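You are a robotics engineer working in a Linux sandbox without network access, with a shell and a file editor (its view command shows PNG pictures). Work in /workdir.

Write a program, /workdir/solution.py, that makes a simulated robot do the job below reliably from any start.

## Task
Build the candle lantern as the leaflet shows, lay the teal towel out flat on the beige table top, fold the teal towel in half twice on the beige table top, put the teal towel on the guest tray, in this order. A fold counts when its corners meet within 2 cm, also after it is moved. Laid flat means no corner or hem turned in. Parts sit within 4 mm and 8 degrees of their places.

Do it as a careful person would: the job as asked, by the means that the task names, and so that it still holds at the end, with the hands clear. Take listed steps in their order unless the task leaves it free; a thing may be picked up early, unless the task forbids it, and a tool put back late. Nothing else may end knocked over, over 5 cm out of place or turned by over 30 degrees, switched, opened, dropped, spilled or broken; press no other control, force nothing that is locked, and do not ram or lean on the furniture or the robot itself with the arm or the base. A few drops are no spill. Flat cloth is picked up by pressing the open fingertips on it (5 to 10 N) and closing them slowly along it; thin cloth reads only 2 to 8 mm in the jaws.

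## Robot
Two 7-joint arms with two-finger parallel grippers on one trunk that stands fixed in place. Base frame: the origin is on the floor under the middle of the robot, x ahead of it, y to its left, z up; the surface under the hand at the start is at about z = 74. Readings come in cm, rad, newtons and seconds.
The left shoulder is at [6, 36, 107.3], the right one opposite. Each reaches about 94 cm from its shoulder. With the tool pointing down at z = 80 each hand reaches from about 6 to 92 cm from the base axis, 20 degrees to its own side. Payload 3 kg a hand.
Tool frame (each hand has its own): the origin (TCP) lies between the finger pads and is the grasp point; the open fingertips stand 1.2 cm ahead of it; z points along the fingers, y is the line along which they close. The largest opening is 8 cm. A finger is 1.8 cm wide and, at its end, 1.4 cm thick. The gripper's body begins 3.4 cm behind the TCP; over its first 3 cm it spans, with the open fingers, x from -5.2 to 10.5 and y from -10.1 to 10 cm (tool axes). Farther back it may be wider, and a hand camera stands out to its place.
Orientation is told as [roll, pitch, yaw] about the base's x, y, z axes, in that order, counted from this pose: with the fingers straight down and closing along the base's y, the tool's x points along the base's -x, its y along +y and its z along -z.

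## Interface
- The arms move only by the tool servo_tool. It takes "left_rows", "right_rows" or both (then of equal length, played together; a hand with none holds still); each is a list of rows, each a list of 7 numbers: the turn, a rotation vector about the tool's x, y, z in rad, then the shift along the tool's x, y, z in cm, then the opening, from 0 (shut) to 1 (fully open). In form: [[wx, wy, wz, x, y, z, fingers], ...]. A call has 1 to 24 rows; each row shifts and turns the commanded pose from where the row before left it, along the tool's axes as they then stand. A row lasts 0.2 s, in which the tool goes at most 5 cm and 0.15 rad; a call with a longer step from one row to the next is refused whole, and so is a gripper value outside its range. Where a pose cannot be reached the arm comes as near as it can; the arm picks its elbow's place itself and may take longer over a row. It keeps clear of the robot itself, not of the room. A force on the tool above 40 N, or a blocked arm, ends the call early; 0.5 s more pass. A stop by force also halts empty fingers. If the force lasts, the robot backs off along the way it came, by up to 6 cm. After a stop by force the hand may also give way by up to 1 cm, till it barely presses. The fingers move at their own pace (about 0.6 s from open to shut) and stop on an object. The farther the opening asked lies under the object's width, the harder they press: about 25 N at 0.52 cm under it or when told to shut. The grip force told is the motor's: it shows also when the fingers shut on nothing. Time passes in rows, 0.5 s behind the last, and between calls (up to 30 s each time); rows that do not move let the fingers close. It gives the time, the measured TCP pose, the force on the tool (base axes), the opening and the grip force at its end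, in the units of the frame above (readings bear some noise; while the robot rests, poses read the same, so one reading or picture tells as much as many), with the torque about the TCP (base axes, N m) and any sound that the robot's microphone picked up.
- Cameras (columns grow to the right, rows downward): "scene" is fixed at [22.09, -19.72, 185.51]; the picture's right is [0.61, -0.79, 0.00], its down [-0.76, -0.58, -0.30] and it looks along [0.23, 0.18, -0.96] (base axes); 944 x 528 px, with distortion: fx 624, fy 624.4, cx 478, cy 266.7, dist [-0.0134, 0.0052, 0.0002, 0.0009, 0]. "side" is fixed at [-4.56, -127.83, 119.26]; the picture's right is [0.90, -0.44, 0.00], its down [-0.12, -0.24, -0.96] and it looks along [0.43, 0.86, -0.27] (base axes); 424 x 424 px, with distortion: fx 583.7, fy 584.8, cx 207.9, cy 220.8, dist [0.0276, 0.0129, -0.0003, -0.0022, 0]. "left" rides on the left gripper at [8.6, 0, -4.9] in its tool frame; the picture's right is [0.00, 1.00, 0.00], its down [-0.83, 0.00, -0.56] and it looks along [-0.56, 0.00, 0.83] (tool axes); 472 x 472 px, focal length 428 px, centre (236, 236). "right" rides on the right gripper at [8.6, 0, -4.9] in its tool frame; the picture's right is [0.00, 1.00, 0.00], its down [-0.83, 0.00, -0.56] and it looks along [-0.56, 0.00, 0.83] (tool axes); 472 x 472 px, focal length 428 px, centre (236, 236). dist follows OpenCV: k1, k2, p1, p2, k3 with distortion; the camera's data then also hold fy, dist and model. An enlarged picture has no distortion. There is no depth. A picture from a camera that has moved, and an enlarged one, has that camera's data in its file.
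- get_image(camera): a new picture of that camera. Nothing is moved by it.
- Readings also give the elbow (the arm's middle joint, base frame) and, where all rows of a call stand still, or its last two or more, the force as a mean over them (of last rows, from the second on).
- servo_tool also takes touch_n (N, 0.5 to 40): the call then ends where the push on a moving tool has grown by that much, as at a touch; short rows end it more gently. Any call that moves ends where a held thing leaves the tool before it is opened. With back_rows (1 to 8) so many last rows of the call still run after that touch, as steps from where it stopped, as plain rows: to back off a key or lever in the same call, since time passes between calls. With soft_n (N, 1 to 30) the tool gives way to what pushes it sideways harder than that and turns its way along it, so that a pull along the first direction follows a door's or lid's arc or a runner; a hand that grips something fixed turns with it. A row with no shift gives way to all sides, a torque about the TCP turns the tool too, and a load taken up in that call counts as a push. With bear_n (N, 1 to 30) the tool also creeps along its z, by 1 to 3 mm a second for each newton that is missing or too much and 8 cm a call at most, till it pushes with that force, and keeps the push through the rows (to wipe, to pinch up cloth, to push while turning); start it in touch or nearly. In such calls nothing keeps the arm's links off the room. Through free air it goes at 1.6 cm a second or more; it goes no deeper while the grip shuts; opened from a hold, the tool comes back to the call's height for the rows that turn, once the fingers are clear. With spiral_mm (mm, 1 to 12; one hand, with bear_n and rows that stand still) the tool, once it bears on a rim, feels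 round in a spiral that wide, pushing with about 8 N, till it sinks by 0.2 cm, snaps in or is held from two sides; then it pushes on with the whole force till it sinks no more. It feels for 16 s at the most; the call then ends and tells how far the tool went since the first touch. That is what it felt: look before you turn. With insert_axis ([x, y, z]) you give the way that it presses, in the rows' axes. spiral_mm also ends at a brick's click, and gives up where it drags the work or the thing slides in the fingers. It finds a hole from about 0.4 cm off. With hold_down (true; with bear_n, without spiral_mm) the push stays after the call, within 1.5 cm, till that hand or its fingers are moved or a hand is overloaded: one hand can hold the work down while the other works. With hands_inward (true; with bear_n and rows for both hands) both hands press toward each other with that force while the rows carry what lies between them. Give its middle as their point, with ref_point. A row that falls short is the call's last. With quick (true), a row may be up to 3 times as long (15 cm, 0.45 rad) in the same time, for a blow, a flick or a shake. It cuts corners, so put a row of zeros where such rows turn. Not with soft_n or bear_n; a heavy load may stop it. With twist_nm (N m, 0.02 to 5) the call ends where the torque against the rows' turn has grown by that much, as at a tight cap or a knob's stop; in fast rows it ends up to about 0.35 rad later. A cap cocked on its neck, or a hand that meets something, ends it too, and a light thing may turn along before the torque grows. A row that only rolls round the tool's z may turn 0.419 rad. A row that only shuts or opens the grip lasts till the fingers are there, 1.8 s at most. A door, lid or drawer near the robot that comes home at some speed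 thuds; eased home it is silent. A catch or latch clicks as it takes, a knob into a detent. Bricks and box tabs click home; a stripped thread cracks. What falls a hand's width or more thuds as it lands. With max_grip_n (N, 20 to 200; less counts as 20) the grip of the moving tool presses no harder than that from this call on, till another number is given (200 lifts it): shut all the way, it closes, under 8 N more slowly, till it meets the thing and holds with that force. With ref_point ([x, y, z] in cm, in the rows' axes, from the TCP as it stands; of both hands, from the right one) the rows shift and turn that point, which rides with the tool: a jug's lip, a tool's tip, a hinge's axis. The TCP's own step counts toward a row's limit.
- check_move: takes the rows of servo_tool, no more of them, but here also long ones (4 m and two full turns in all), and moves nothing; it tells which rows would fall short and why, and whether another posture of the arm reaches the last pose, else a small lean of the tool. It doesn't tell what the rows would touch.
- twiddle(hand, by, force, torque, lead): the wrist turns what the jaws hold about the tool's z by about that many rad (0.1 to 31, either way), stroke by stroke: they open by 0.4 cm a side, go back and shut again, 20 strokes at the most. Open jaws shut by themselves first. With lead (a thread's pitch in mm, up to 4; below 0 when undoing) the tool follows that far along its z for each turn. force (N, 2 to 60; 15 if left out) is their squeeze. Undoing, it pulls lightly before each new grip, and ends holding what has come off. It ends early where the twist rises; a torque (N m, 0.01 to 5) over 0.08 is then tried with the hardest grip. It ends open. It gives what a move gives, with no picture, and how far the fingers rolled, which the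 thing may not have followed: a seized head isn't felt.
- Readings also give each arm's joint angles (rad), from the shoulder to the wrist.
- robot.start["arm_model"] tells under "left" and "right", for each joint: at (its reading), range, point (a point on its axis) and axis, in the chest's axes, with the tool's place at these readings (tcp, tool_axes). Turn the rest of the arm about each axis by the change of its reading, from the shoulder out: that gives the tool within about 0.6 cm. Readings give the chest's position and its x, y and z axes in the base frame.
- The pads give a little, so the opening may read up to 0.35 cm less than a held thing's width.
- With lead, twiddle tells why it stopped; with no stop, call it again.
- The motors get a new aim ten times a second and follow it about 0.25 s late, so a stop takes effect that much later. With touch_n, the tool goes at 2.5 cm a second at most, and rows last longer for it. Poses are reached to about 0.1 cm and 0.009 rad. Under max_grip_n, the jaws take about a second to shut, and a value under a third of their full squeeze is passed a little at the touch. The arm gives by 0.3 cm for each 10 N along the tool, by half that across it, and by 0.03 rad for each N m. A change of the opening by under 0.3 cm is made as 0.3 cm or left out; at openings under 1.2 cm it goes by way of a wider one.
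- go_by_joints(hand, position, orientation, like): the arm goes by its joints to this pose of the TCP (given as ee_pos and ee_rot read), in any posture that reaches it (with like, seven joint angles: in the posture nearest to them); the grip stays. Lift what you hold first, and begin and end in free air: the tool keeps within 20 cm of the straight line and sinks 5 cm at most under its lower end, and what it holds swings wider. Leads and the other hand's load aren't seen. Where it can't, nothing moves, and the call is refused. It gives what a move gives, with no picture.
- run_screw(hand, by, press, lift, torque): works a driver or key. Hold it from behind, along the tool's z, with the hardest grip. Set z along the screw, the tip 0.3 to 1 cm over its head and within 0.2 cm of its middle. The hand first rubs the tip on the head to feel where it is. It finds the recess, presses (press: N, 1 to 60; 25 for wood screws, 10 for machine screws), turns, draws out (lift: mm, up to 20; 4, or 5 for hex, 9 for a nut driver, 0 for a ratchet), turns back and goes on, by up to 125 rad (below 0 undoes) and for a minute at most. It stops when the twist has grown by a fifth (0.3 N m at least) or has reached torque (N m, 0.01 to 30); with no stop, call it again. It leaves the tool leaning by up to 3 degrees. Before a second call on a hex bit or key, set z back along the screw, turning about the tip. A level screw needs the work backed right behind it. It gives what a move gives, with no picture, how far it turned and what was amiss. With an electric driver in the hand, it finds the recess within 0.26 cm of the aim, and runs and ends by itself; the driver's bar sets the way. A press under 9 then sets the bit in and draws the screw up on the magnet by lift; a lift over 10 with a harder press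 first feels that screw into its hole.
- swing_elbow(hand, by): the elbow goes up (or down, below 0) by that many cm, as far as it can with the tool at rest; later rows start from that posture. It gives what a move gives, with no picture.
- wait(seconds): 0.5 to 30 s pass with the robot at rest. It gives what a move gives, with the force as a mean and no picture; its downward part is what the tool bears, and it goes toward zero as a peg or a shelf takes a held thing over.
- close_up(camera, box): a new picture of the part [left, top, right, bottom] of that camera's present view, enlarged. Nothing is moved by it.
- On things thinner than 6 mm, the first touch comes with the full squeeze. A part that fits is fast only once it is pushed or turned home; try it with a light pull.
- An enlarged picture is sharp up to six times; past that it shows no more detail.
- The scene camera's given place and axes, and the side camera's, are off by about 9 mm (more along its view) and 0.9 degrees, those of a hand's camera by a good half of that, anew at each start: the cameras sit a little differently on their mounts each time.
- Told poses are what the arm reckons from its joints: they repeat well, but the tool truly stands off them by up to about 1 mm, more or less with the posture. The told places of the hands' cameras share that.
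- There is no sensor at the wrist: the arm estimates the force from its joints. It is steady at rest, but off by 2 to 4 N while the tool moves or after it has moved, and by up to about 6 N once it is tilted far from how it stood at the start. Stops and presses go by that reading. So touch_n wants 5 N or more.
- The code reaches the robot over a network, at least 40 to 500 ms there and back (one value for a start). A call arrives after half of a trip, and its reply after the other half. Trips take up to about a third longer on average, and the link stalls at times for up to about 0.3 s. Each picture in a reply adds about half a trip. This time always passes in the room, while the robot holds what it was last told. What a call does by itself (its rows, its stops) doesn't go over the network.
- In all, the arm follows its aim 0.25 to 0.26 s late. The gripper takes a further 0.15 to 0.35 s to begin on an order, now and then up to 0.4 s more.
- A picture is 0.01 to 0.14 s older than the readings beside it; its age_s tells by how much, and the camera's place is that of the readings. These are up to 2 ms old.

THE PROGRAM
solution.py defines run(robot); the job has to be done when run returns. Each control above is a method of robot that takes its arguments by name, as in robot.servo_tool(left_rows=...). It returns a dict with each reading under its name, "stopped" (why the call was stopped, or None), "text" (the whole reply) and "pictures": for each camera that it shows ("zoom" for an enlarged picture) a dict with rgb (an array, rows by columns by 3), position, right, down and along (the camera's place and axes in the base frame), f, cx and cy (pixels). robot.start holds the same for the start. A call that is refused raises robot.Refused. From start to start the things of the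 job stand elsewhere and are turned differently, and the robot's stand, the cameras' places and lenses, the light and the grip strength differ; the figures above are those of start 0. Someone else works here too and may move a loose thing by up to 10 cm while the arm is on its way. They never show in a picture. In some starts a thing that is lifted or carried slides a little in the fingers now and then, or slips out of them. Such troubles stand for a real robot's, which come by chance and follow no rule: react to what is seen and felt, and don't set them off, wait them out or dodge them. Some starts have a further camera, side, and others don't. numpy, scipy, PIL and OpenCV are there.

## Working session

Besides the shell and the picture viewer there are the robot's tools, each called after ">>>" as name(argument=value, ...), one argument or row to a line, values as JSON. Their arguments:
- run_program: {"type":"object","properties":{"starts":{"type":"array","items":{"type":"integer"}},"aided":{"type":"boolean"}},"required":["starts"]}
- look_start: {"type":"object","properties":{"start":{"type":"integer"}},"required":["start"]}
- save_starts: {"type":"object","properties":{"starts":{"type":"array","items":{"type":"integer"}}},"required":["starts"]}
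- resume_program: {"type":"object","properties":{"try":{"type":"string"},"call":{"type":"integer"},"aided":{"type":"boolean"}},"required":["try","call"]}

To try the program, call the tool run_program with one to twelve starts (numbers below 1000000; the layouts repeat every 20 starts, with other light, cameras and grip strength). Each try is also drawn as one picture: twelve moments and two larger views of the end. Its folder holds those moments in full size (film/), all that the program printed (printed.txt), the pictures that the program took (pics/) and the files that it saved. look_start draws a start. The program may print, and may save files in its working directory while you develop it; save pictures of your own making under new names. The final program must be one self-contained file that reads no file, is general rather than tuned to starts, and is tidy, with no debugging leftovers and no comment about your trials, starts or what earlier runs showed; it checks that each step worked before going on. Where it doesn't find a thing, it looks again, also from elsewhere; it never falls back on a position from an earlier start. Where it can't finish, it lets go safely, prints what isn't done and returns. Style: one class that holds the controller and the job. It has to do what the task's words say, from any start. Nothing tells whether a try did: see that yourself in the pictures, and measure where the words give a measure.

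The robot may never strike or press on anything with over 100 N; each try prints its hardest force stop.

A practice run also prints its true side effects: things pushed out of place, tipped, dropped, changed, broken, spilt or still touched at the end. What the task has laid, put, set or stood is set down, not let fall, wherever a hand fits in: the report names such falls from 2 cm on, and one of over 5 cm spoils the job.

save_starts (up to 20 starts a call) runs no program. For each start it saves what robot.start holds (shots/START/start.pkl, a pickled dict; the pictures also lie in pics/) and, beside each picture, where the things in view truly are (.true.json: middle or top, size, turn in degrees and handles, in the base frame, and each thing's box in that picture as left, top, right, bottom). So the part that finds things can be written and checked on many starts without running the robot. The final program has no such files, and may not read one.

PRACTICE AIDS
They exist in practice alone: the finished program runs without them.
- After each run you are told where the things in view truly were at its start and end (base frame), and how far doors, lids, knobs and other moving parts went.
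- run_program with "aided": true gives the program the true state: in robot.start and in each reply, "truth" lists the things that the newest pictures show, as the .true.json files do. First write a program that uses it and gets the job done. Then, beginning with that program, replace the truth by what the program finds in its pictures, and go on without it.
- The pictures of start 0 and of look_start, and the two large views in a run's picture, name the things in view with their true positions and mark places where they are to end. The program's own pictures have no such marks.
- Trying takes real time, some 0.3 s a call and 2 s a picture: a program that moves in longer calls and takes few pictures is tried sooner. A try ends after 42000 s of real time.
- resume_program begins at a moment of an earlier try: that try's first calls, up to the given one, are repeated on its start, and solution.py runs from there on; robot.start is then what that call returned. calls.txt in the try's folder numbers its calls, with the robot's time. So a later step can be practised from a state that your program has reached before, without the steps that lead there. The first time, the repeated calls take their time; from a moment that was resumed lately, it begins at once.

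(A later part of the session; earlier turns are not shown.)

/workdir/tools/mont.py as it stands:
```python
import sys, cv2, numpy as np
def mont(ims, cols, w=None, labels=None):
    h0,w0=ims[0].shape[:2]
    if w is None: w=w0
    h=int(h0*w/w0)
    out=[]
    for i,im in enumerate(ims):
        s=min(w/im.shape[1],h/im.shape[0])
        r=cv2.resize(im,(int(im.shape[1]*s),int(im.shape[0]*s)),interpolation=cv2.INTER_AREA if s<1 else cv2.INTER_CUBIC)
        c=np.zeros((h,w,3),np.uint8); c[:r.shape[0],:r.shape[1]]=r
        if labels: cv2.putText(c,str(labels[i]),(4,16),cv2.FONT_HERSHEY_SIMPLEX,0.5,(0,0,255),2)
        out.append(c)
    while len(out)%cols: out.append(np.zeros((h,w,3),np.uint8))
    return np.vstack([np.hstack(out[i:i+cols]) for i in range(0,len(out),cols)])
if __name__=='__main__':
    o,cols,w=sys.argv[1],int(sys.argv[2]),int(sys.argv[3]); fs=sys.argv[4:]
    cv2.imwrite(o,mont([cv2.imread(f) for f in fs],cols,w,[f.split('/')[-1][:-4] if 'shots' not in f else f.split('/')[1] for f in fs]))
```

```bash
cd /workdir; sed -n 330,680p src/main.py
```

```text
            return False
        self.mount[hand] = fit.x[:6]
        return True

    def views_from(self, hand, poses):
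        for pose in poses:
            self.travel({hand: pose})
            yield self.look(hand)

    def find_tray(self):
        """Finds the dark tray and the pocket at its far end; returns the view that showed them."""
        spots = [(55, -40), (50, -50), (62, -30), (48, -25), (66, -48)]
        if self.tray:
            spots.insert(0, self.tray.middle)
        for view in self.views_from("right", [self.viewpoint(above(spot, 0), 55, 0.3) for spot in spots]):
            red, blue, light, seen = self.chart(view, TRAY.height)
            dark = ndimage.binary_closing(seen & (red + blue > 0.13) & (red > 0) & (light < -0.35), iterations=2)
            dark = largest(ndimage.binary_opening(ndimage.binary_fill_holes(dark), iterations=3))
            if not dark.any():
                continue
            tray = rectangle(cells(dark))
            if abs(tray.length - TRAY.length) < 2.5 and abs(tray.width - TRAY.width) < 2.5:
                tray.axis *= np.sign(tray.axis[0])
                self.tray = tray
                self.pocket = above(tray.middle + TRAY.pocket * tray.axis, POCKET.height)
                return view
        raise RuntimeError("the tray was not found")

    def find_edges(self, views):
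        """Finds the table's near and left edges, where the wood gives way to grey."""
        greys = []
        for view in views:
            red, blue, _, seen = self.chart(view, 0)
            greys.append(np.ma.masked_array(blue - red, ~seen))
        grey = np.ma.mean(np.ma.stack(greys), 0)

        def edge(band, axis, places, outward):
            profile = np.where(band.count(axis) > 25, np.ma.median(band, axis).filled(0), np.nan)
            shown = ~np.isnan(profile)
            wood = largest(ndimage.binary_closing(shown & (np.nan_to_num(profile) < 0.09), iterations=3))
            return outward * np.max(outward * places[wood])

        self.near = edge(grey[:, GRID_Y > self.tray.middle[1] + 15], 1, GRID_X, -1)
        self.wall = edge(grey[(GRID_X > self.near + 2) & (GRID_X < self.near + 32)], 0, GRID_Y, 1)

    def find_leaflet(self, views):
        """Finds the foot of the standing leaflet: a line with wood before it and paper behind it."""
        votes = 0
        for view in views:
            red, blue, _, seen = self.chart(view, 0)
            paper = (blue - red > 0.3) & (red + blue / 2 > -0.12)
            votes = votes + seen * (1.0 * paper - (np.abs(blue - red) < 0.12))
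        votes = np.sign(votes).astype(np.float32)[::2, ::2]
        offsets = lattice(*[np.arange(-65, 66) * 2 * CELL] * 2)
        best = (0, None, None)
        for angle in np.radians(np.arange(-30, 31, 1.5)):
            back = vec(math.cos(angle), math.sin(angle))
            depth, side = offsets @ back, np.abs(offsets @ across(back)) - LEAFLET.width / 2
            inside = (depth > 0) & (depth < 2) & (side < 0)
            kernel = (2.0 * inside - ((np.abs(depth) < 2) & (side < 3))).reshape(131, 131)
            scores = cv2.filter2D(votes, -1, kernel / np.abs(kernel).sum(), borderType=cv2.BORDER_CONSTANT)
            row, column = np.unravel_index(scores.argmax(), scores.shape)
            if scores.max() > best[0]:
                best = scores.max(), vec(GRID_X[2 * row], GRID_Y[2 * column]), back
        if best[0] > 0.6:
            self.leaflet = Record(foot=best[1], back=best[2])
        return best[0]

    def find_parts(self, names, views):
        """Finds standing parts by their rims, which agree between the views only at the right height."""
        ground = lattice(np.arange(self.near + 1, self.near + 58, 0.3), np.arange(-62, self.wall, 0.3))
        shape = (len(np.unique(ground[:, 0])), -1)
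        angles = np.linspace(0, 2 * math.pi, 20, endpoint=False)
        found = {}
        for name in names:
            part = PARTS[name]
            centres = np.c_[ground, np.full(len(ground), TABLE + part.height)]
            total, count = np.zeros(len(ground)), np.zeros(len(ground))
            for view in views:
                inner = ndimage.minimum_filter(view.free, 41, mode="constant")
                column, row = np.clip(self.pixels(view, centres), 0, len(inner) - 1).astype(int).T
                seen = inner[row, column] > 0
                if seen.any():
                    scores = np.zeros(len(ground))
                    scores[seen] = self.ring_scores(view, part.radii[:1], centres[seen], angles)
                    total += seen * np.log(ndimage.maximum_filter(scores.reshape(shape), 3).ravel() + 0.02)
                    count += seen
            scores = np.exp((total + math.log(0.4)) / (count + 1))
            scores[(count < 2) | (np.linalg.norm(ground - self.pocket[:2], axis=1) < 5)] = 0
            for other, foot in {**self.places, **found}.items():
                if other in found or other not in names:
                    scores[np.linalg.norm(ground - foot[:2], axis=1) < 4] = 0
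            print('   score',name,round(scores.max(),2))
            if scores.max() > 0.5:
                found[name] = above(ground[scores.argmax()], 0)
        self.places.update(found)
        return found

    def part_views(self):
        """Views of the left part of the table, where the lantern's parts are laid out."""
        left = min(self.wall - 22, 43)
        spots = [(20, left - 14), (20, left), (32, left - 3), (32, left - 17)]
        return list(self.views_from("left", [self.viewpoint(above((self.near + x, y), 0), 52, 0.45)
                                             for x, y in spots]))

    def survey(self):
        """Finds the tray, the table's edges, the leaflet and the parts, and calibrates both cameras."""
        self.travel({"left": self.viewpoint(above((46, 28), 0), 56, 0.5)})
        far_view = self.find_tray()
        self.find_edges([self.look("left")])
        views = self.part_views()
        self.find_edges(views)
        for shift in (0, 8, -8):
            spot = above((self.near + 34 + shift, self.tray.middle[1] + 26), 0)
            views += self.views_from("right", [self.viewpoint(spot, 52, 0.3)])
            self.find_leaflet(views)
            if self.leaflet:
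                break
        else:
            raise RuntimeError("the leaflet was not found")
        self.find_parts(list(PARTS), views[:4])
        for _ in range(3):
            poses = [self.viewpoint(self.pocket, *stance)
                     for stance in ((19, 0.4, 0), (10, 0, 0), (13, 0, 1.3), (18, 0, 0.2), (13, 0, -1.5))]
            poses = [pose for pose in poses if self.strain("right", *pose[:2]) < 1]
            if self.calibrate("right", POCKET.radii, self.pocket, [far_view, *self.views_from("right", poses)]):
                break
            far_view = self.find_tray()
        else:
            raise RuntimeError("the tray's pocket was not found")
        self.find_tray()
        self.park("right")
        for name in sorted(self.places, key=lambda name: np.linalg.norm(self.places[name][:2] - (55, 25))):
            rim = self.places[name] + (0, 0, PARTS[name].height)
            poses = [self.viewpoint(rim, 20, *stance) for stance in ((0.2, -1.0), (0.2, 0), (0.2, 1.0), (0, 0.5))]
            poses = [pose for pose in poses if self.strain("left", *pose[:2]) < 1 and self.room(*pose[:2]) > 2]
            if len(poses) > 2 and self.calibrate("left", PARTS[name].radii, rim, list(self.views_from("left", poses[:3]))):
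                break

    def find_towel(self, view, height=0.4):
        """The towel's outline in a view: its points, area and rectangle, and its tips, sharpest first."""
        red, blue, _, seen = self.chart(view, height)
        mask = ndimage.binary_opening(seen & (red + blue / 2 < -0.15) & (red < -0.2))
        mask = largest(ndimage.binary_fill_holes(ndimage.binary_closing(mask, iterations=2)))
        points = cells(mask)
        if len(points) * CELL ** 2 < 15:
            return None
        disc = cv2.getStructuringElement(cv2.MORPH_ELLIPSE, (25, 25)).astype(np.float32)
        angles = 360 * cv2.filter2D((mask | ~seen).astype(np.float32), -1, disc / disc.sum())
        rim = mask & ~ndimage.binary_erosion(mask) & (angles < 155)
        tips = []
        for angle, point in sorted(zip(angles[rim], cells(rim)), key=lambda pair: pair[0]):
            if all(np.linalg.norm(point - tip.point) > 2.6 for tip in tips):
                inward = unit(points[np.linalg.norm(points - point, axis=1) < 4.5].mean(0) - point)
                tips.append(Record(point=point, inward=inward, angle=float(angle)))
        return Record(points=points, area=len(points) * CELL ** 2, tips=tips, box=rectangle(points),
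                      whole=not (ndimage.binary_dilation(mask, iterations=3) & ~seen).any())

    # ------------------------------------------------------------------ the lantern

    def sight_ring(self, hand, radii, guess, axes):
        """Hovers over a ring and measures its centre, always from the same place in the tool's axes."""
        for _ in range(3):
            self.travel({hand: (guess - axes @ (2.5, 0, 13), axes)})
            view = self.look(hand)
            centre, score = self.fit_ring(view, radii, guess, 2.0)
            if score < 0.45:
                return None, view
            if np.linalg.norm(centre - guess) < 0.8:
                break
            guess = centre
        return centre, view

    def foot_offset(self, view, name):
        """How far along the tool's x a held part's foot stands, by the arc that faces the camera."""
        part, (position, axes) = PARTS[name], self.pose[view.hand]
        angles = heading(axes[:, 0]) + np.linspace(-1.15, 1.15, 48)
        foot, score = self.fit_ring(view, part.radii[:1], position - (0, 0, part.grip), 0.9, angles=angles)
        return (foot - position)[:2] @ axes[:2, 0] if score > 0.4 else None

    def search(self, name):
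        """Looks for a part that is not where it was, first on the left and then round the tray."""
        self.places.pop(name, None)
        self.park("right")
        if self.find_parts([name], self.part_views()):
            return
        self.park("left")
        spots = [(20, 50), (32, 44), (32, 26), (20, 22), (20, 4), (32, 0)]
        poses = [self.viewpoint(above((self.near + x, min(self.tray.middle[1] + y, 10)), 0), 52, 0.4) for x, y in spots]
        if not self.find_parts([name], list(self.views_from("right", poses))):
            raise RuntimeError(f"the {name} was not found standing")

    def part_stance(self, hand, name, foot, pitches):
        yaws = {yaw: 0.4 * abs(yaw) for yaw in np.arange(-1.8, 1.81, 0.2)}
        return self.stance(hand, foot + (0, 0, PARTS[name].grip), yaws, pitches, ignore=name)

    def pick(self, hand, name):
        """Takes a part by its sides and lifts it a little. It looks twice on the way down."""
        part, foot = PARTS[name], self.places[name]
        stance = self.part_stance(hand, name, foot, (0, 0.15, 0.3, 0.45, -0.15) if hand == "left" else (0,))
        self.opening[hand] = OPEN
        rim, _ = self.sight_ring(hand, part.radii, foot + (0, 0, part.height), stance.axes)
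        if rim is not None:
            self.move({hand: [(rim + (0, 0, 6),), (rim + (0, 0, 3),)]}, 3)
            nearer, score = self.fit_ring(self.look(hand), part.radii, rim, 1.0)
        if rim is None or score < 0.4 or np.linalg.norm(nearer - rim) > 0.6:
            del self.places[name]
            raise RuntimeError(f"the {name} is no longer where it was")
        self.places[name] = foot = rim - (0, 0, part.height)
        grip = foot + (0, 0, part.grip)
        if self.move({hand: [(grip,)]}, 0.5, touch_n=9) and self.at(hand)[2] > grip[2] + 0.4:
            raise RuntimeError(f"the fingers met something on the way down to the {name}")
        self.fingers([hand], [0])
        if not -0.6 < self.gap(hand) - 2 * part.radii[0] < 0.3:
            raise RuntimeError(f"the fingers missed the {name}")
        self.held[hand] = name
        expected = (foot - self.at(hand))[:2] @ self.pose[hand][1][:2, 0]
        seen = self.foot_offset(self.look(hand), name) if hand == "right" else None
        del self.places[name]
        self.rise([hand], 1.5, 1.0)
        return Record(pitch=stance.pitch, bias=seen - expected if seen is not None and abs(seen - expected) < 0.35 else 0)

    def free_spot(self, hands):
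        """A place on the table, away from the other things, that these hands reach."""
        def freedom(xy):
            gaps = [np.linalg.norm(xy - foot[:2]) - 9 for foot in self.places.values()]
            gaps.append(np.linalg.norm(self.heap - xy, axis=1).min() - 5)
            gaps += [4 - 2 * self.strain(hand, above(xy, height), attitude()) for hand in hands for height in (3, 20)]
            return min(gaps) - 0.02 * np.linalg.norm(xy - self.at(hands[0])[:2]) - 0.2 * max(0, xy[1] - 14)

        spots = lattice(self.near + np.arange(7, 29, 2), np.arange(self.tray.middle[1] + 20, self.wall - 14, 2))
        return above(max(spots, key=freedom), 0)

    def set_down(self, hand, foot, pitch=0.0):
        name = self.held[hand]
        grip = foot + (0, 0, PARTS[name].grip)
        axes = self.part_stance(hand, name, foot, (pitch,)).axes
        self.travel({hand: (grip + (0, 0, 10), axes)})
        self.move({hand: [(grip + (0, 0, 1.5),)]}, 3)
        self.move({hand: [(grip - (0, 0, 0.6),)]}, 0.3, touch_n=6)
        self.fingers([hand], [OPEN])
        self.held[hand], self.places[name] = None, foot
        self.rise([hand], 12)

    def insert(self, name, bias):
        """Lowers the held part into its seat, lets go once it is home, and checks how it stands."""
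        part, cup = PARTS[name], PARTS["cup"]
        radii, height = (POCKET.radii, POCKET.height) if name == "cup" else (cup.radii, cup.seat + cup.height)
        axes = attitude()
        self.travel({"right": (above(self.pocket[:2] - 14 * self.tray.axis + (0, 15), part.grip + 9), axes)})
        for _ in range(4):
            target, view = self.sight_ring("right", radii, above(self.pocket, height), axes)
            if target is None:
                raise RuntimeError(f"the seat of the {name} is no longer where it was")
            self.pocket = above(target, POCKET.height)
            offset = self.foot_offset(view, name)
            if offset is None or abs(offset - bias) > 0.7:
                raise RuntimeError(f"the {name} has slid in the fingers")
            home = above(target - (offset - bias) * axes[:, 0], part.seat + part.grip)
            self.move({"right": [(above(home, part.lip + part.grip + 3),), (above(home, part.lip + part.grip + 1),)]}, 2.5)
            self.move({"right": [(home - (0, 0, 0.5),)]}, 0.4, touch_n=6)
            if 0.35 < self.at("right")[2] - home[2] < 2.3:
                self.fingers(["right"], [0, 0], bear_n=8, spiral_mm=3)
            if abs(self.at("right")[2] - home[2]) < 0.35:
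                break
            self.rise(["right"], part.lip + 1, 1.5)
        else:
            raise RuntimeError(f"the {name} does not go into its seat")
        self.fingers(["right"], [OPEN])
        self.held["right"], self.places[name] = None, above(target, part.seat)
        self.move({"right": [(above(self.at("right"), part.seat + part.height + 3),)]}, 2)
        if not self.seated(name):
            raise RuntimeError(f"the {name} does not stand in its seat")
        del self.places[name]

    def seated(self, name):
        part = PARTS[name]
        rim, _ = self.sight_ring("right", part.radii, above(self.pocket, part.seat + part.height), attitude())
        return rim is not None and np.linalg.norm((rim - self.pocket)[:2]) < 0.55

    def build_lantern(self):
        self.survey()
        self.heap = self.look_at_towel().points[::20]
        for name in PARTS:
            for _ in range(6):
                try:
                    if name not in self.places:
                        self.search(name)
                    if self.strain("right", self.places[name] + (3, 3, 20), attitude()) > 0:
                        self.park("right")
                        pitch = self.pick("left", name).pitch
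                        self.set_down("left", self.free_spot(HANDS), pitch)
                    self.park("left")
                    self.insert(name, self.pick("right", name).bias)
                    break
                except RuntimeError as trouble:
                    print(f"Setback: {trouble}")
                    self.let_go()
                    self.park("left")
                    self.find_tray()
            else:
                raise RuntimeError(f"the {name} could not be put in its place")

    # ------------------------------------------------------------------ the towel

    @property
    def bench(self):
        """The free stretch of table between the tray, the leaflet and the robot."""
        right = self.tray.middle[1] + (np.abs(self.tray.axis) @ (TRAY.width, TRAY.length)) / 2
        ends = [self.leaflet.foot + side * LEAFLET.width / 2 * across(self.leaflet.back) for side in (-1, 1)]
        return Record(near=max(self.near + 2.5, 31), far=min(end[0] for end in ends), right=right,
                      middle=max(0, right + 29.5))

    def look_at_towel(self, spot=None, height=58):
        """Looks for the towel with the right hand, moving on till it sees all of it."""
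        bench = self.bench
        self.park("left")
        middle = vec(bench.near + 14, bench.middle)
        spots = [middle if spot is None else spot, middle + (8, -25), middle + (8, 15), self.tray.middle]
        towel = None
        for _ in range(5):
            pose = self.viewpoint(above(spots.pop(0) + (0.11 * height, 0), 0), height, 0.4)
            pose[0][1] = min(pose[0][1], 14)
            self.travel({"right": pose})
            towel = self.find_towel(self.look("right")) or towel
            if towel and towel.whole:
                break
            if towel:
                spots.insert(0, towel.box.middle)
                height = 60
            if not spots:
                break
        if not towel:
            raise RuntimeError("the towel was not found")
        return towel

    def pinch(self, grips, opening=5.0, force=10.0, layers=1, start=6.5):
        """Presses the open fingertips on the cloth and closes them slowly along it; grips maps each
        hand to a spot and its axes. Returns the hands that came up without that many layers."""
        self.move({hand: [(above(xy, start + 3), axes, opening), (above(xy, start),)]
                   for hand, (xy, axes) in grips.items()}, 3)
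        resting = np.mean([self.state[hand + "_wrist_force"][2] for hand in grips])
        self.move({hand: [(above(xy, 1.05 + TOWEL.thick * layers ** 0.85),)] for hand, (xy, _) in grips.items()},
                  0.5, touch_n=8)
        openings = [opening] * 3 + list(np.arange(opening - 0.36, 0.65 + 0.55 * layers, -0.36)) + [0]
        while self.fingers(grips, openings, bear_n=force + float(np.clip(resting - 0.5, -1.5, 2.5))) and len(openings) > 1:
            widest = max(self.gap(hand) for hand in grips)
            openings = [value for value in openings[1:-1] if value < widest - 0.1] + [0]
        for hand in grips:
            self.opening[hand], self.held[hand] = 0, "towel"
        goals = {hand: [(self.at(hand) + (0, 0, 2.5),)] for hand in grips}
```

```bash
cd /workdir; sed -n 680,1000p src/main.py
```

```text
        goals = {hand: [(self.at(hand) + (0, 0, 2.5),)] for hand in grips}
        try:
            self.move(goals, 1.5)
        except RuntimeError:
            self.move(goals, 1.5)
        missed = [hand for hand in grips if self.gap(hand) < {1: 0.15, 2: 0.85, 4: 1.3}[layers]]
        for hand in missed:
            self.held[hand] = None
        return missed

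    def release(self, hands, opening=4.0, pull=vec(0, 0)):
        self.play({hand: [(self.at(hand) + (*(pull * share), 0), self.pose[hand][1], opening * share)
                          for share in (1 / 3, 2 / 3, 1, 1)] for hand in hands})
        for hand in hands:
            self.held[hand] = None
        self.rise(hands, 8)

    def check_hold(self, hands):
        if any(self.gap(hand) < 0.1 for hand in hands):
            raise RuntimeError("the towel slipped out of the fingers")

    def tip_grip(self, hand, tip, closing, inset=3.2, turn=0.0):
        """Where and how to pinch a tip, the fingers closing about along the given direction."""
        xy = tip.point + inset * tip.inward
        yaws = {}
        for flip, (skew, cost) in itertools.product((-1, 1), ((0, 0), (-0.4, 1), (0.4, 1), (-0.8, 2), (0.8, 2), (1.57, 3))):
            yaw = wrap(heading(closing) + flip * math.pi / 2 + skew)
            yaws[yaw] = cost + 0.5 * abs(wrap(yaw + turn + 0.3)) + 3 * max(0, abs(wrap(yaw + turn)) - 1.9)
        stance = self.stance(hand, above(xy, 1.6), yaws)
        stance.xy = xy
        return stance

    def take_tip(self, hand, tip):
        """Pinches a tip of the towel after a closer look; returns the way the cloth ran from it."""
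        for attempt in range(4):
            grip = self.tip_grip(hand, tip, tip.inward)
            self.travel({hand: (above(tip.point + 2 * tip.inward, 16), grip.axes, OPEN)})
            towel = self.find_towel(self.look(hand))
            tips = [seen for seen in (towel.tips if towel else []) if np.linalg.norm(seen.point - tip.point) < 4 + attempt]
            if not tips:
                break
            tip = min(tips, key=lambda seen: np.linalg.norm(seen.point - tip.point) + seen.angle / 30)
            grip = self.tip_grip(hand, tip, across(tip.inward) if attempt % 2 else tip.inward, 3.2 + 0.6 * attempt)
            if not self.pinch({hand: (grip.xy, grip.axes)}, 6.0 if attempt else 5.0):
                return wrap(heading(tip.inward) - grip.yaw)
        raise RuntimeError("a tip of the towel could not be pinched")

    def stretch(self, span, yaws):
        """Lifts the towel with both hands and draws it taut; returns how far apart the hands are."""
        bench = self.bench
        self.move({hand: [(above(self.at(hand), max(12, self.at(hand)[2] - TABLE)),),
                          (above((bench.near + 22, bench.middle + SIDE[hand] * span / 2), 34), attitude(yaws[hand]))]
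                   for hand in HANDS})
        for _ in range(3):
            self.check_hold(HANDS)
            self.move({hand: [(above((bench.near + 22, bench.middle + SIDE[hand] * 27), 34),)] for hand in HANDS},
                      0.5, touch_n=5)
            span = self.at("left")[1] - self.at("right")[1]
            if span > 53 or self.state["right_wrist_force"][1] - self.state["left_wrist_force"][1] > 4:
                break
        self.check_hold(HANDS)
        return span

    def drape(self, ends, way, length, run, low):
        """Lays hanging cloth of that length down while drawing it along a way; ends maps each hand to the
        spot and axes where it stops. The hem meets the table in motion, so that it trails out."""
        self.move({hand: [(above(self.at(hand), max(length + 2, self.at(hand)[2] - TABLE)),),
                          (above(xy - way * run, length + 1.2), axes)] for hand, (xy, axes) in ends.items()}, 3)
        self.note(self.robot.wait(seconds=1.5))
        self.check_hold(ends)
        curve = [(run - 3, length + 0.3), (run - 11, length - 2.5), (min(0.45 * length, 0.4 * run), 0.6 * length),
                 (3, low + 2.2), (0, low)]
        self.move({hand: [(above(xy - way * back, height),) for back, height in curve]
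                   for hand, (xy, _) in ends.items()}, 4.8)

    def spread(self, span, yaws):
        """Lays the towel, held taut in both hands, out on the bench from the far side to the near."""
        bench, ends = self.bench, {}
        for hand in HANDS:
            xy = vec(bench.near + 2.5, bench.middle + SIDE[hand] * (span - 1.2) / 2)
            ends[hand] = xy, self.stance(hand, above(xy, 2.4), {yaws[hand]: 0}).axes
        self.drape(ends, vec(-1, 0), 26.5, min(33, bench.far - bench.near - 3), 2.4)
        self.release(HANDS)

    def spread_by_diagonal(self, towel):
        """Hangs the towel by a tip and takes the tip that hangs lowest, till both are opposite corners."""
        bench = self.bench
        x, y = max(bench.near + 16, 46), bench.middle

        def hand_for(tip):
            return "left" if tip.point[1] > y + 4 else "right"

        if not towel.tips:
            raise RuntimeError("the towel shows no tip to take")
        tip = min(towel.tips, key=lambda tip: tip.angle / 25 + self.tip_grip(hand_for(tip), tip, tip.inward).cost)
        hand = hand_for(tip)
        self.park(OTHER[hand])
        runs = {hand: self.take_tip(hand, tip)}
        self.rise([hand], 6)
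        for _ in range(4):
            free, side = OTHER[hand], SIDE[hand]
            paths = {hand: [(above((x, y - side * 8), 58), attitude(0, -0.9))]}
            if self.held[free]:
                paths[free] = [(above((x, y - side * 22), 22), attitude())]
                self.move(paths)
                self.move({free: [(self.at(free) + (0, -side * 3, 2), None, 5.0)]})
                self.held[free] = None
                self.park(free)
            else:
                self.move(paths)
                self.note(self.robot.wait(seconds=0.5))
            self.move({hand: [(above((x, y + side * 6), 40), attitude(0, -0.6)), (above((x, y + side * 27), 22), attitude())],
                       free: [(), self.viewpoint(above((x, y - side * 6), 0), 40, 0.3)]})
            self.check_hold([hand])
            tail = self.find_towel(self.look(free))
            if not tail or not tail.tips:
                raise RuntimeError("the towel's hanging end was not found")
            runs[free] = self.take_tip(free, min(tail.tips, key=lambda tip: side * tip.point[1]))
            yaws = {key: float(np.clip(wrap(-SIDE[key] * math.pi / 2 - runs[key]), -1.5, 1.5)) for key in HANDS}
            span = self.stretch(np.linalg.norm(self.at("left") - self.at("right")), yaws)
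            if span > 45:
                break
            hand = free
        self.spread(span, yaws)

    def long_edge(self, towel):
        """The two tips that most look like the ends of a long edge, with a grip for each; or None."""
        choices = []
        for left, right in itertools.permutations([tip for tip in towel.tips if tip.angle < 135], 2):
            edge = left.point - right.point
            misfit = np.linalg.norm(edge) - TOWEL.length
            if edge[1] > 25 and -5 < misfit < 2.5:
                turn = math.pi / 2 - heading(edge)
                tips = {"left": left, "right": right}
                grips = {hand: self.tip_grip(hand, tips[hand], across(edge), turn=turn) for hand in HANDS}
                cost = abs(misfit) + sum(abs(tips[hand].angle - 108) / 10 + grips[hand].cost / 2 for hand in HANDS)
                choices.append(Record(cost=cost + 0.02 * (left.point[0] + right.point[0]), tips=tips, grips=grips, turn=turn))
        return min(choices, key=lambda choice: choice.cost, default=None)

    def spread_by_edge(self, edge):
        grips = {hand: (grip.xy, grip.axes) for hand, grip in edge.grips.items()}
        self.travel({hand: (above(xy, 20), axes, 5.0) for hand, (xy, axes) in grips.items()})
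        missed = HANDS
        for extra in (0, 0.9, 1.8):
            missed = self.pinch({hand: (grips[hand][0] + extra * edge.tips[hand].inward, grips[hand][1])
                                 for hand in missed}, 5.0 + extra / 2, start=4.5)
            if not missed:
                break
        else:
            raise RuntimeError("a corner of the towel could not be pinched")
        yaws = {hand: wrap(grip.yaw + edge.turn) for hand, grip in edge.grips.items()}
        self.spread(self.stretch(min(np.linalg.norm(self.at("left") - self.at("right")), 38), yaws), yaws)

    def lies_flat(self, towel):
        """Whether the outline is that of the whole towel, with four square corners, all on the table."""
        box = towel.box
        corners = [box.middle + a * box.length / 2 * box.axis + b * box.width / 2 * across(box.axis)
                   for a in (-1, 1) for b in (-1, 1)]
        square = all(any(tip.angle < 124 and np.linalg.norm(tip.point - corner) < 2.2 for tip in towel.tips)
                     for corner in corners)
        return (square and towel.area > 0.965 * TOWEL.length * TOWEL.width and abs(box.axis[1]) > 0.85
                and towel.points[:, 0].min() > self.near - 0.3)

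    def flatten(self):
        """Spreads the towel till it lies flat; returns its outline."""
        edge_tries = 0
        for _ in range(10):
            towel = self.look_at_towel()
            if self.lies_flat(towel):
                return towel
            try:
                edge = self.long_edge(towel) if edge_tries < 3 else None
                edge_tries = edge_tries + 1 if edge else 0
                if edge:
                    self.spread_by_edge(edge)
                else:
                    self.spread_by_diagonal(towel)
            except RuntimeError as trouble:
                print(f"Setback: {trouble}")
                self.let_go()
        raise RuntimeError("the towel could not be laid flat")

    @staticmethod
    def midline(towel, axis, along):
        """The point half way across the towel, so far along an axis from its middle."""
        lengthwise, crosswise = ((towel.points - towel.box.middle) @ np.c_[axis, across(axis)]).T
        return towel.box.middle + along * axis + crosswise[np.abs(lengthwise - along) < 2].mean() * across(axis)

    @staticmethod
    def leftward(towel):
        """The axis of the towel's rectangle that points most to the left."""
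        axis = max((towel.box.axis, across(towel.box.axis)), key=lambda axis: abs(axis[1]))
        return axis * np.sign(axis[1])

    def check_fold(self, towel, length, width):
        if not (-3 < towel.box.length - length < 2.2 and -2 < towel.box.width - width < 2.0
                and towel.area > 0.88 * towel.box.length * towel.box.width):
            raise RuntimeError(f"the folded towel measures {towel.box.length:.1f} by {towel.box.width:.1f} cm")

    def first_fold(self, towel):
        """Lifts the towel by its short midline, so that it hangs double, and lays it down to the right."""
        outward, grips, ends = -across(self.leftward(towel)), {}, {}
        x, reach = min(max(self.near + 16.5, 45), self.bench.far - 16), TOWEL.width / 2 - 3.2
        lean = max((0.1, 0.2, 0.3), key=lambda pitch: pitch - self.strain("left", above((x + reach + 2, -4), 3), attitude(0, pitch)))
        for hand, pitch in (("left", lean), ("right", lean - 0.35)):
            xy = self.midline(towel, outward, SIDE[hand] * reach) + TUNE.shift1 * across(outward)
            grips[hand] = xy, attitude(heading(outward), pitch)
            ends[hand] = vec(x + SIDE[hand] * reach, -4), attitude(0, pitch)
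        self.travel({hand: (above(xy, 18) + (0, 6 * SIDE[hand], 0), axes, TUNE.gap1) for hand, (xy, axes) in grips.items()})
        if self.pinch(grips, TUNE.gap1, start=3.2):
            raise RuntimeError("the towel's midline could not be pinched")
        self.drape(ends, vec(0, -1), 22.2, 26, 3.0)
        self.release(HANDS)
        half = self.look_at_towel(vec(x, 6), 50)
        self.check_fold(half, TOWEL.width, TOWEL.length / 2)
        return half

    def second_fold(self, half):
        """Lifts the folded towel by its midline and lays it down with the new fold toward the robot."""
        axis, grips, ends = self.leftward(half), {}, {}
        nose, y = max(self.near + 8, 37), 4
        for hand in HANDS:
            along = SIDE[hand] * (half.box.width / 2 - 3.6)
            lean = attitude(-SIDE[hand] * math.pi / 2, TUNE.lean2)
            grips[hand] = (self.midline(half, axis, along) - TUNE.shift2 * across(axis) - 1.5 * lean[:2, 2],
                           attitude(heading(axis) - math.pi / 2 - SIDE[hand] * math.pi / 2, TUNE.lean2))
            ends[hand] = vec(nose, y + along) - 1.5 * lean[:2, 2], lean
        self.travel({hand: (above(xy, 18), axes, TUNE.gap2) for hand, (xy, axes) in grips.items()})
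        if self.pinch(grips, TUNE.gap2, TUNE.force2, layers=2, start=3.8):
            raise RuntimeError("the pinch did not take both layers")
        self.drape(ends, vec(-1, 0), 14.8, min(23.6, self.bench.far - 2 - nose), TUNE.end2)
        self.release(HANDS, 5.0)
        packet = self.look_at_towel(vec(nose + 7, y), 42)
        self.check_fold(packet, TOWEL.length / 2, TOWEL.width / 2)
        return packet

    def put_on_tray(self, packet):
        """Lifts the folded towel near its fold and lays it into the tray's bay, away from the lantern."""
        axis = self.leftward(packet)
        xy = self.midline(packet, axis, 7 - packet.box.length / 2)
        axes = attitude(heading(axis) - math.pi / 2)
        self.travel({"right": (above(xy, 16), axes, 7.4)})
        if self.pinch({"right": (xy, axes)}, 7.4, 11.0, layers=4, start=5.5):
            raise RuntimeError("the pinch did not take all four layers")
        bay = self.tray.middle + TRAY.bay * self.tray.axis

        def over_bay(along, height):
            return above(bay + along * self.tray.axis, height)

        self.move({"right": [(above(xy + 2 * axis, 9),), (above(xy + 5 * axis, 19),),
                             (over_bay(2, 20) + (0, 12, 0), attitude(heading(self.tray.axis) - math.pi / 2)),
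                             (over_bay(4, 19.5),), (over_bay(7, 18.2),)]}, 2.5)
        self.note(self.robot.wait(seconds=1.5))
        self.check_hold(["right"])
        self.move({"right": [(over_bay(*point),) for point in ((5.5, 17.4), (0.5, 14.7), (-3.8, 7.5), (-5.2, 5.2))]}, 3)
        self.move({"right": [(over_bay(-5.2, 3.4),)]}, 0.5, touch_n=7)
        self.fingers(["right"], [0, 0, *np.linspace(2.4, OPEN, 10), OPEN], bear_n=7)
        self.held["right"] = None
        self.rise(["right"], 8, 2)
        packet = self.look_at_towel(bay, 42)
        self.check_fold(packet, TOWEL.length / 2, TOWEL.width / 2)
        extent = np.abs((packet.points - bay) @ np.c_[self.tray.axis, across(self.tray.axis)]).max(0)
        if np.any(extent > np.array(TRAY.bay_size) / 2 + 1):
            raise RuntimeError("the towel does not lie within the tray")

    def serve_towel(self):
        for _ in range(4):
            towel = self.flatten()
            try:
                self.put_on_tray(self.second_fold(self.first_fold(towel)))
                return
            except RuntimeError as trouble:
                print(f"Setback: {trouble}")
                self.let_go()
        raise RuntimeError("the towel could not be folded and laid on the tray")

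    # ------------------------------------------------------------------ the job

    def let_go(self):
        """Sets down whatever the hands still hold and lifts them clear."""
        for hand in HANDS:
            if self.gap(hand) < 0.1:
                self.held[hand] = None
            if self.held[hand] in PARTS:
                self.set_down(hand, self.free_spot([hand]), math.asin(self.pose[hand][1][2, 0]))
        holding = [hand for hand in HANDS if self.held[hand]]
        if holding:
            bench = self.bench
            spots = {hand: (bench.near + 10, bench.middle + SIDE[hand] * 14) for hand in holding}
            self.travel({hand: (above(xy, 20), attitude()) for hand, xy in spots.items()})
            self.move({hand: [(above(xy, 4),)] for hand, xy in spots.items()}, 0.5, touch_n=8)
            self.release(holding)
        for hand in HANDS:
            if self.at(hand)[2] < TABLE + 16:
                if 0.1 < self.gap(hand) < OPEN - 0.5:
                    self.fingers([hand], [min(OPEN, self.gap(hand) + 3)])
                self.rise([hand], 10)

    def run(self):
        steps = [("the lantern", self.build_lantern), ("the towel", self.serve_towel)]
        while steps:
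            try:
                steps[0][1]()
                steps.pop(0)
            except (RuntimeError, self.robot.Refused) as trouble:
                print(f"Not done: {' and '.join(name for name, _ in steps)} ({trouble}).")
                self.let_go()
                return
        self.park("right")
        print("Done: the lantern is built and the folded towel lies on the tray.")


def run(robot):
    Job(robot).run()
```

```bash
cd /workdir; cat tools/pk.py; python3 tools/pk.py 3 472 runs/029_start18/p002*.pkl runs/029_start18/p003*.pkl runs/029_start18/p004*.pkl runs/029_start18/p005*.pkl runs/029_start18/p006*.pkl runs/029_start18/p007*.pkl; which gcc g++ cc clang; python3 -c "import numba" ; python3 -c "import mujoco"; nproc
```

```text
import sys,pickle,cv2,subprocess,os
os.makedirs('/tmp/pk',exist_ok=True); out=[]
for f in sys.argv[3:]:
    if f.endswith('.pkl'):
        n='/tmp/pk/'+f.split('/')[-2].replace('start','')+'_'+os.path.basename(f)[:-4]+'.png'; cv2.imwrite(n,pickle.load(open(f,'rb'))[0]['rgb'][...,::-1]); out.append(n)
    else: out.append(f)
subprocess.run(['python','/workdir/tools/mont.py','/workdir/v/a.png',sys.argv[1],sys.argv[2]]+out)
2
which: no g++ in (/usr/local/sbin:/usr/local/bin:/usr/sbin:/usr/bin:/sbin:/bin)
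which: no cc in (/usr/local/sbin:/usr/local/bin:/usr/sbin:/usr/bin:/sbin:/bin)
which: no clang in (/usr/local/sbin:/usr/local/bin:/usr/sbin:/usr/bin:/sbin:/bin)
Traceback (most recent call last):
  File "<string>", line 1, in <module>
    import numba
ModuleNotFoundError: No module named 'numba'
```

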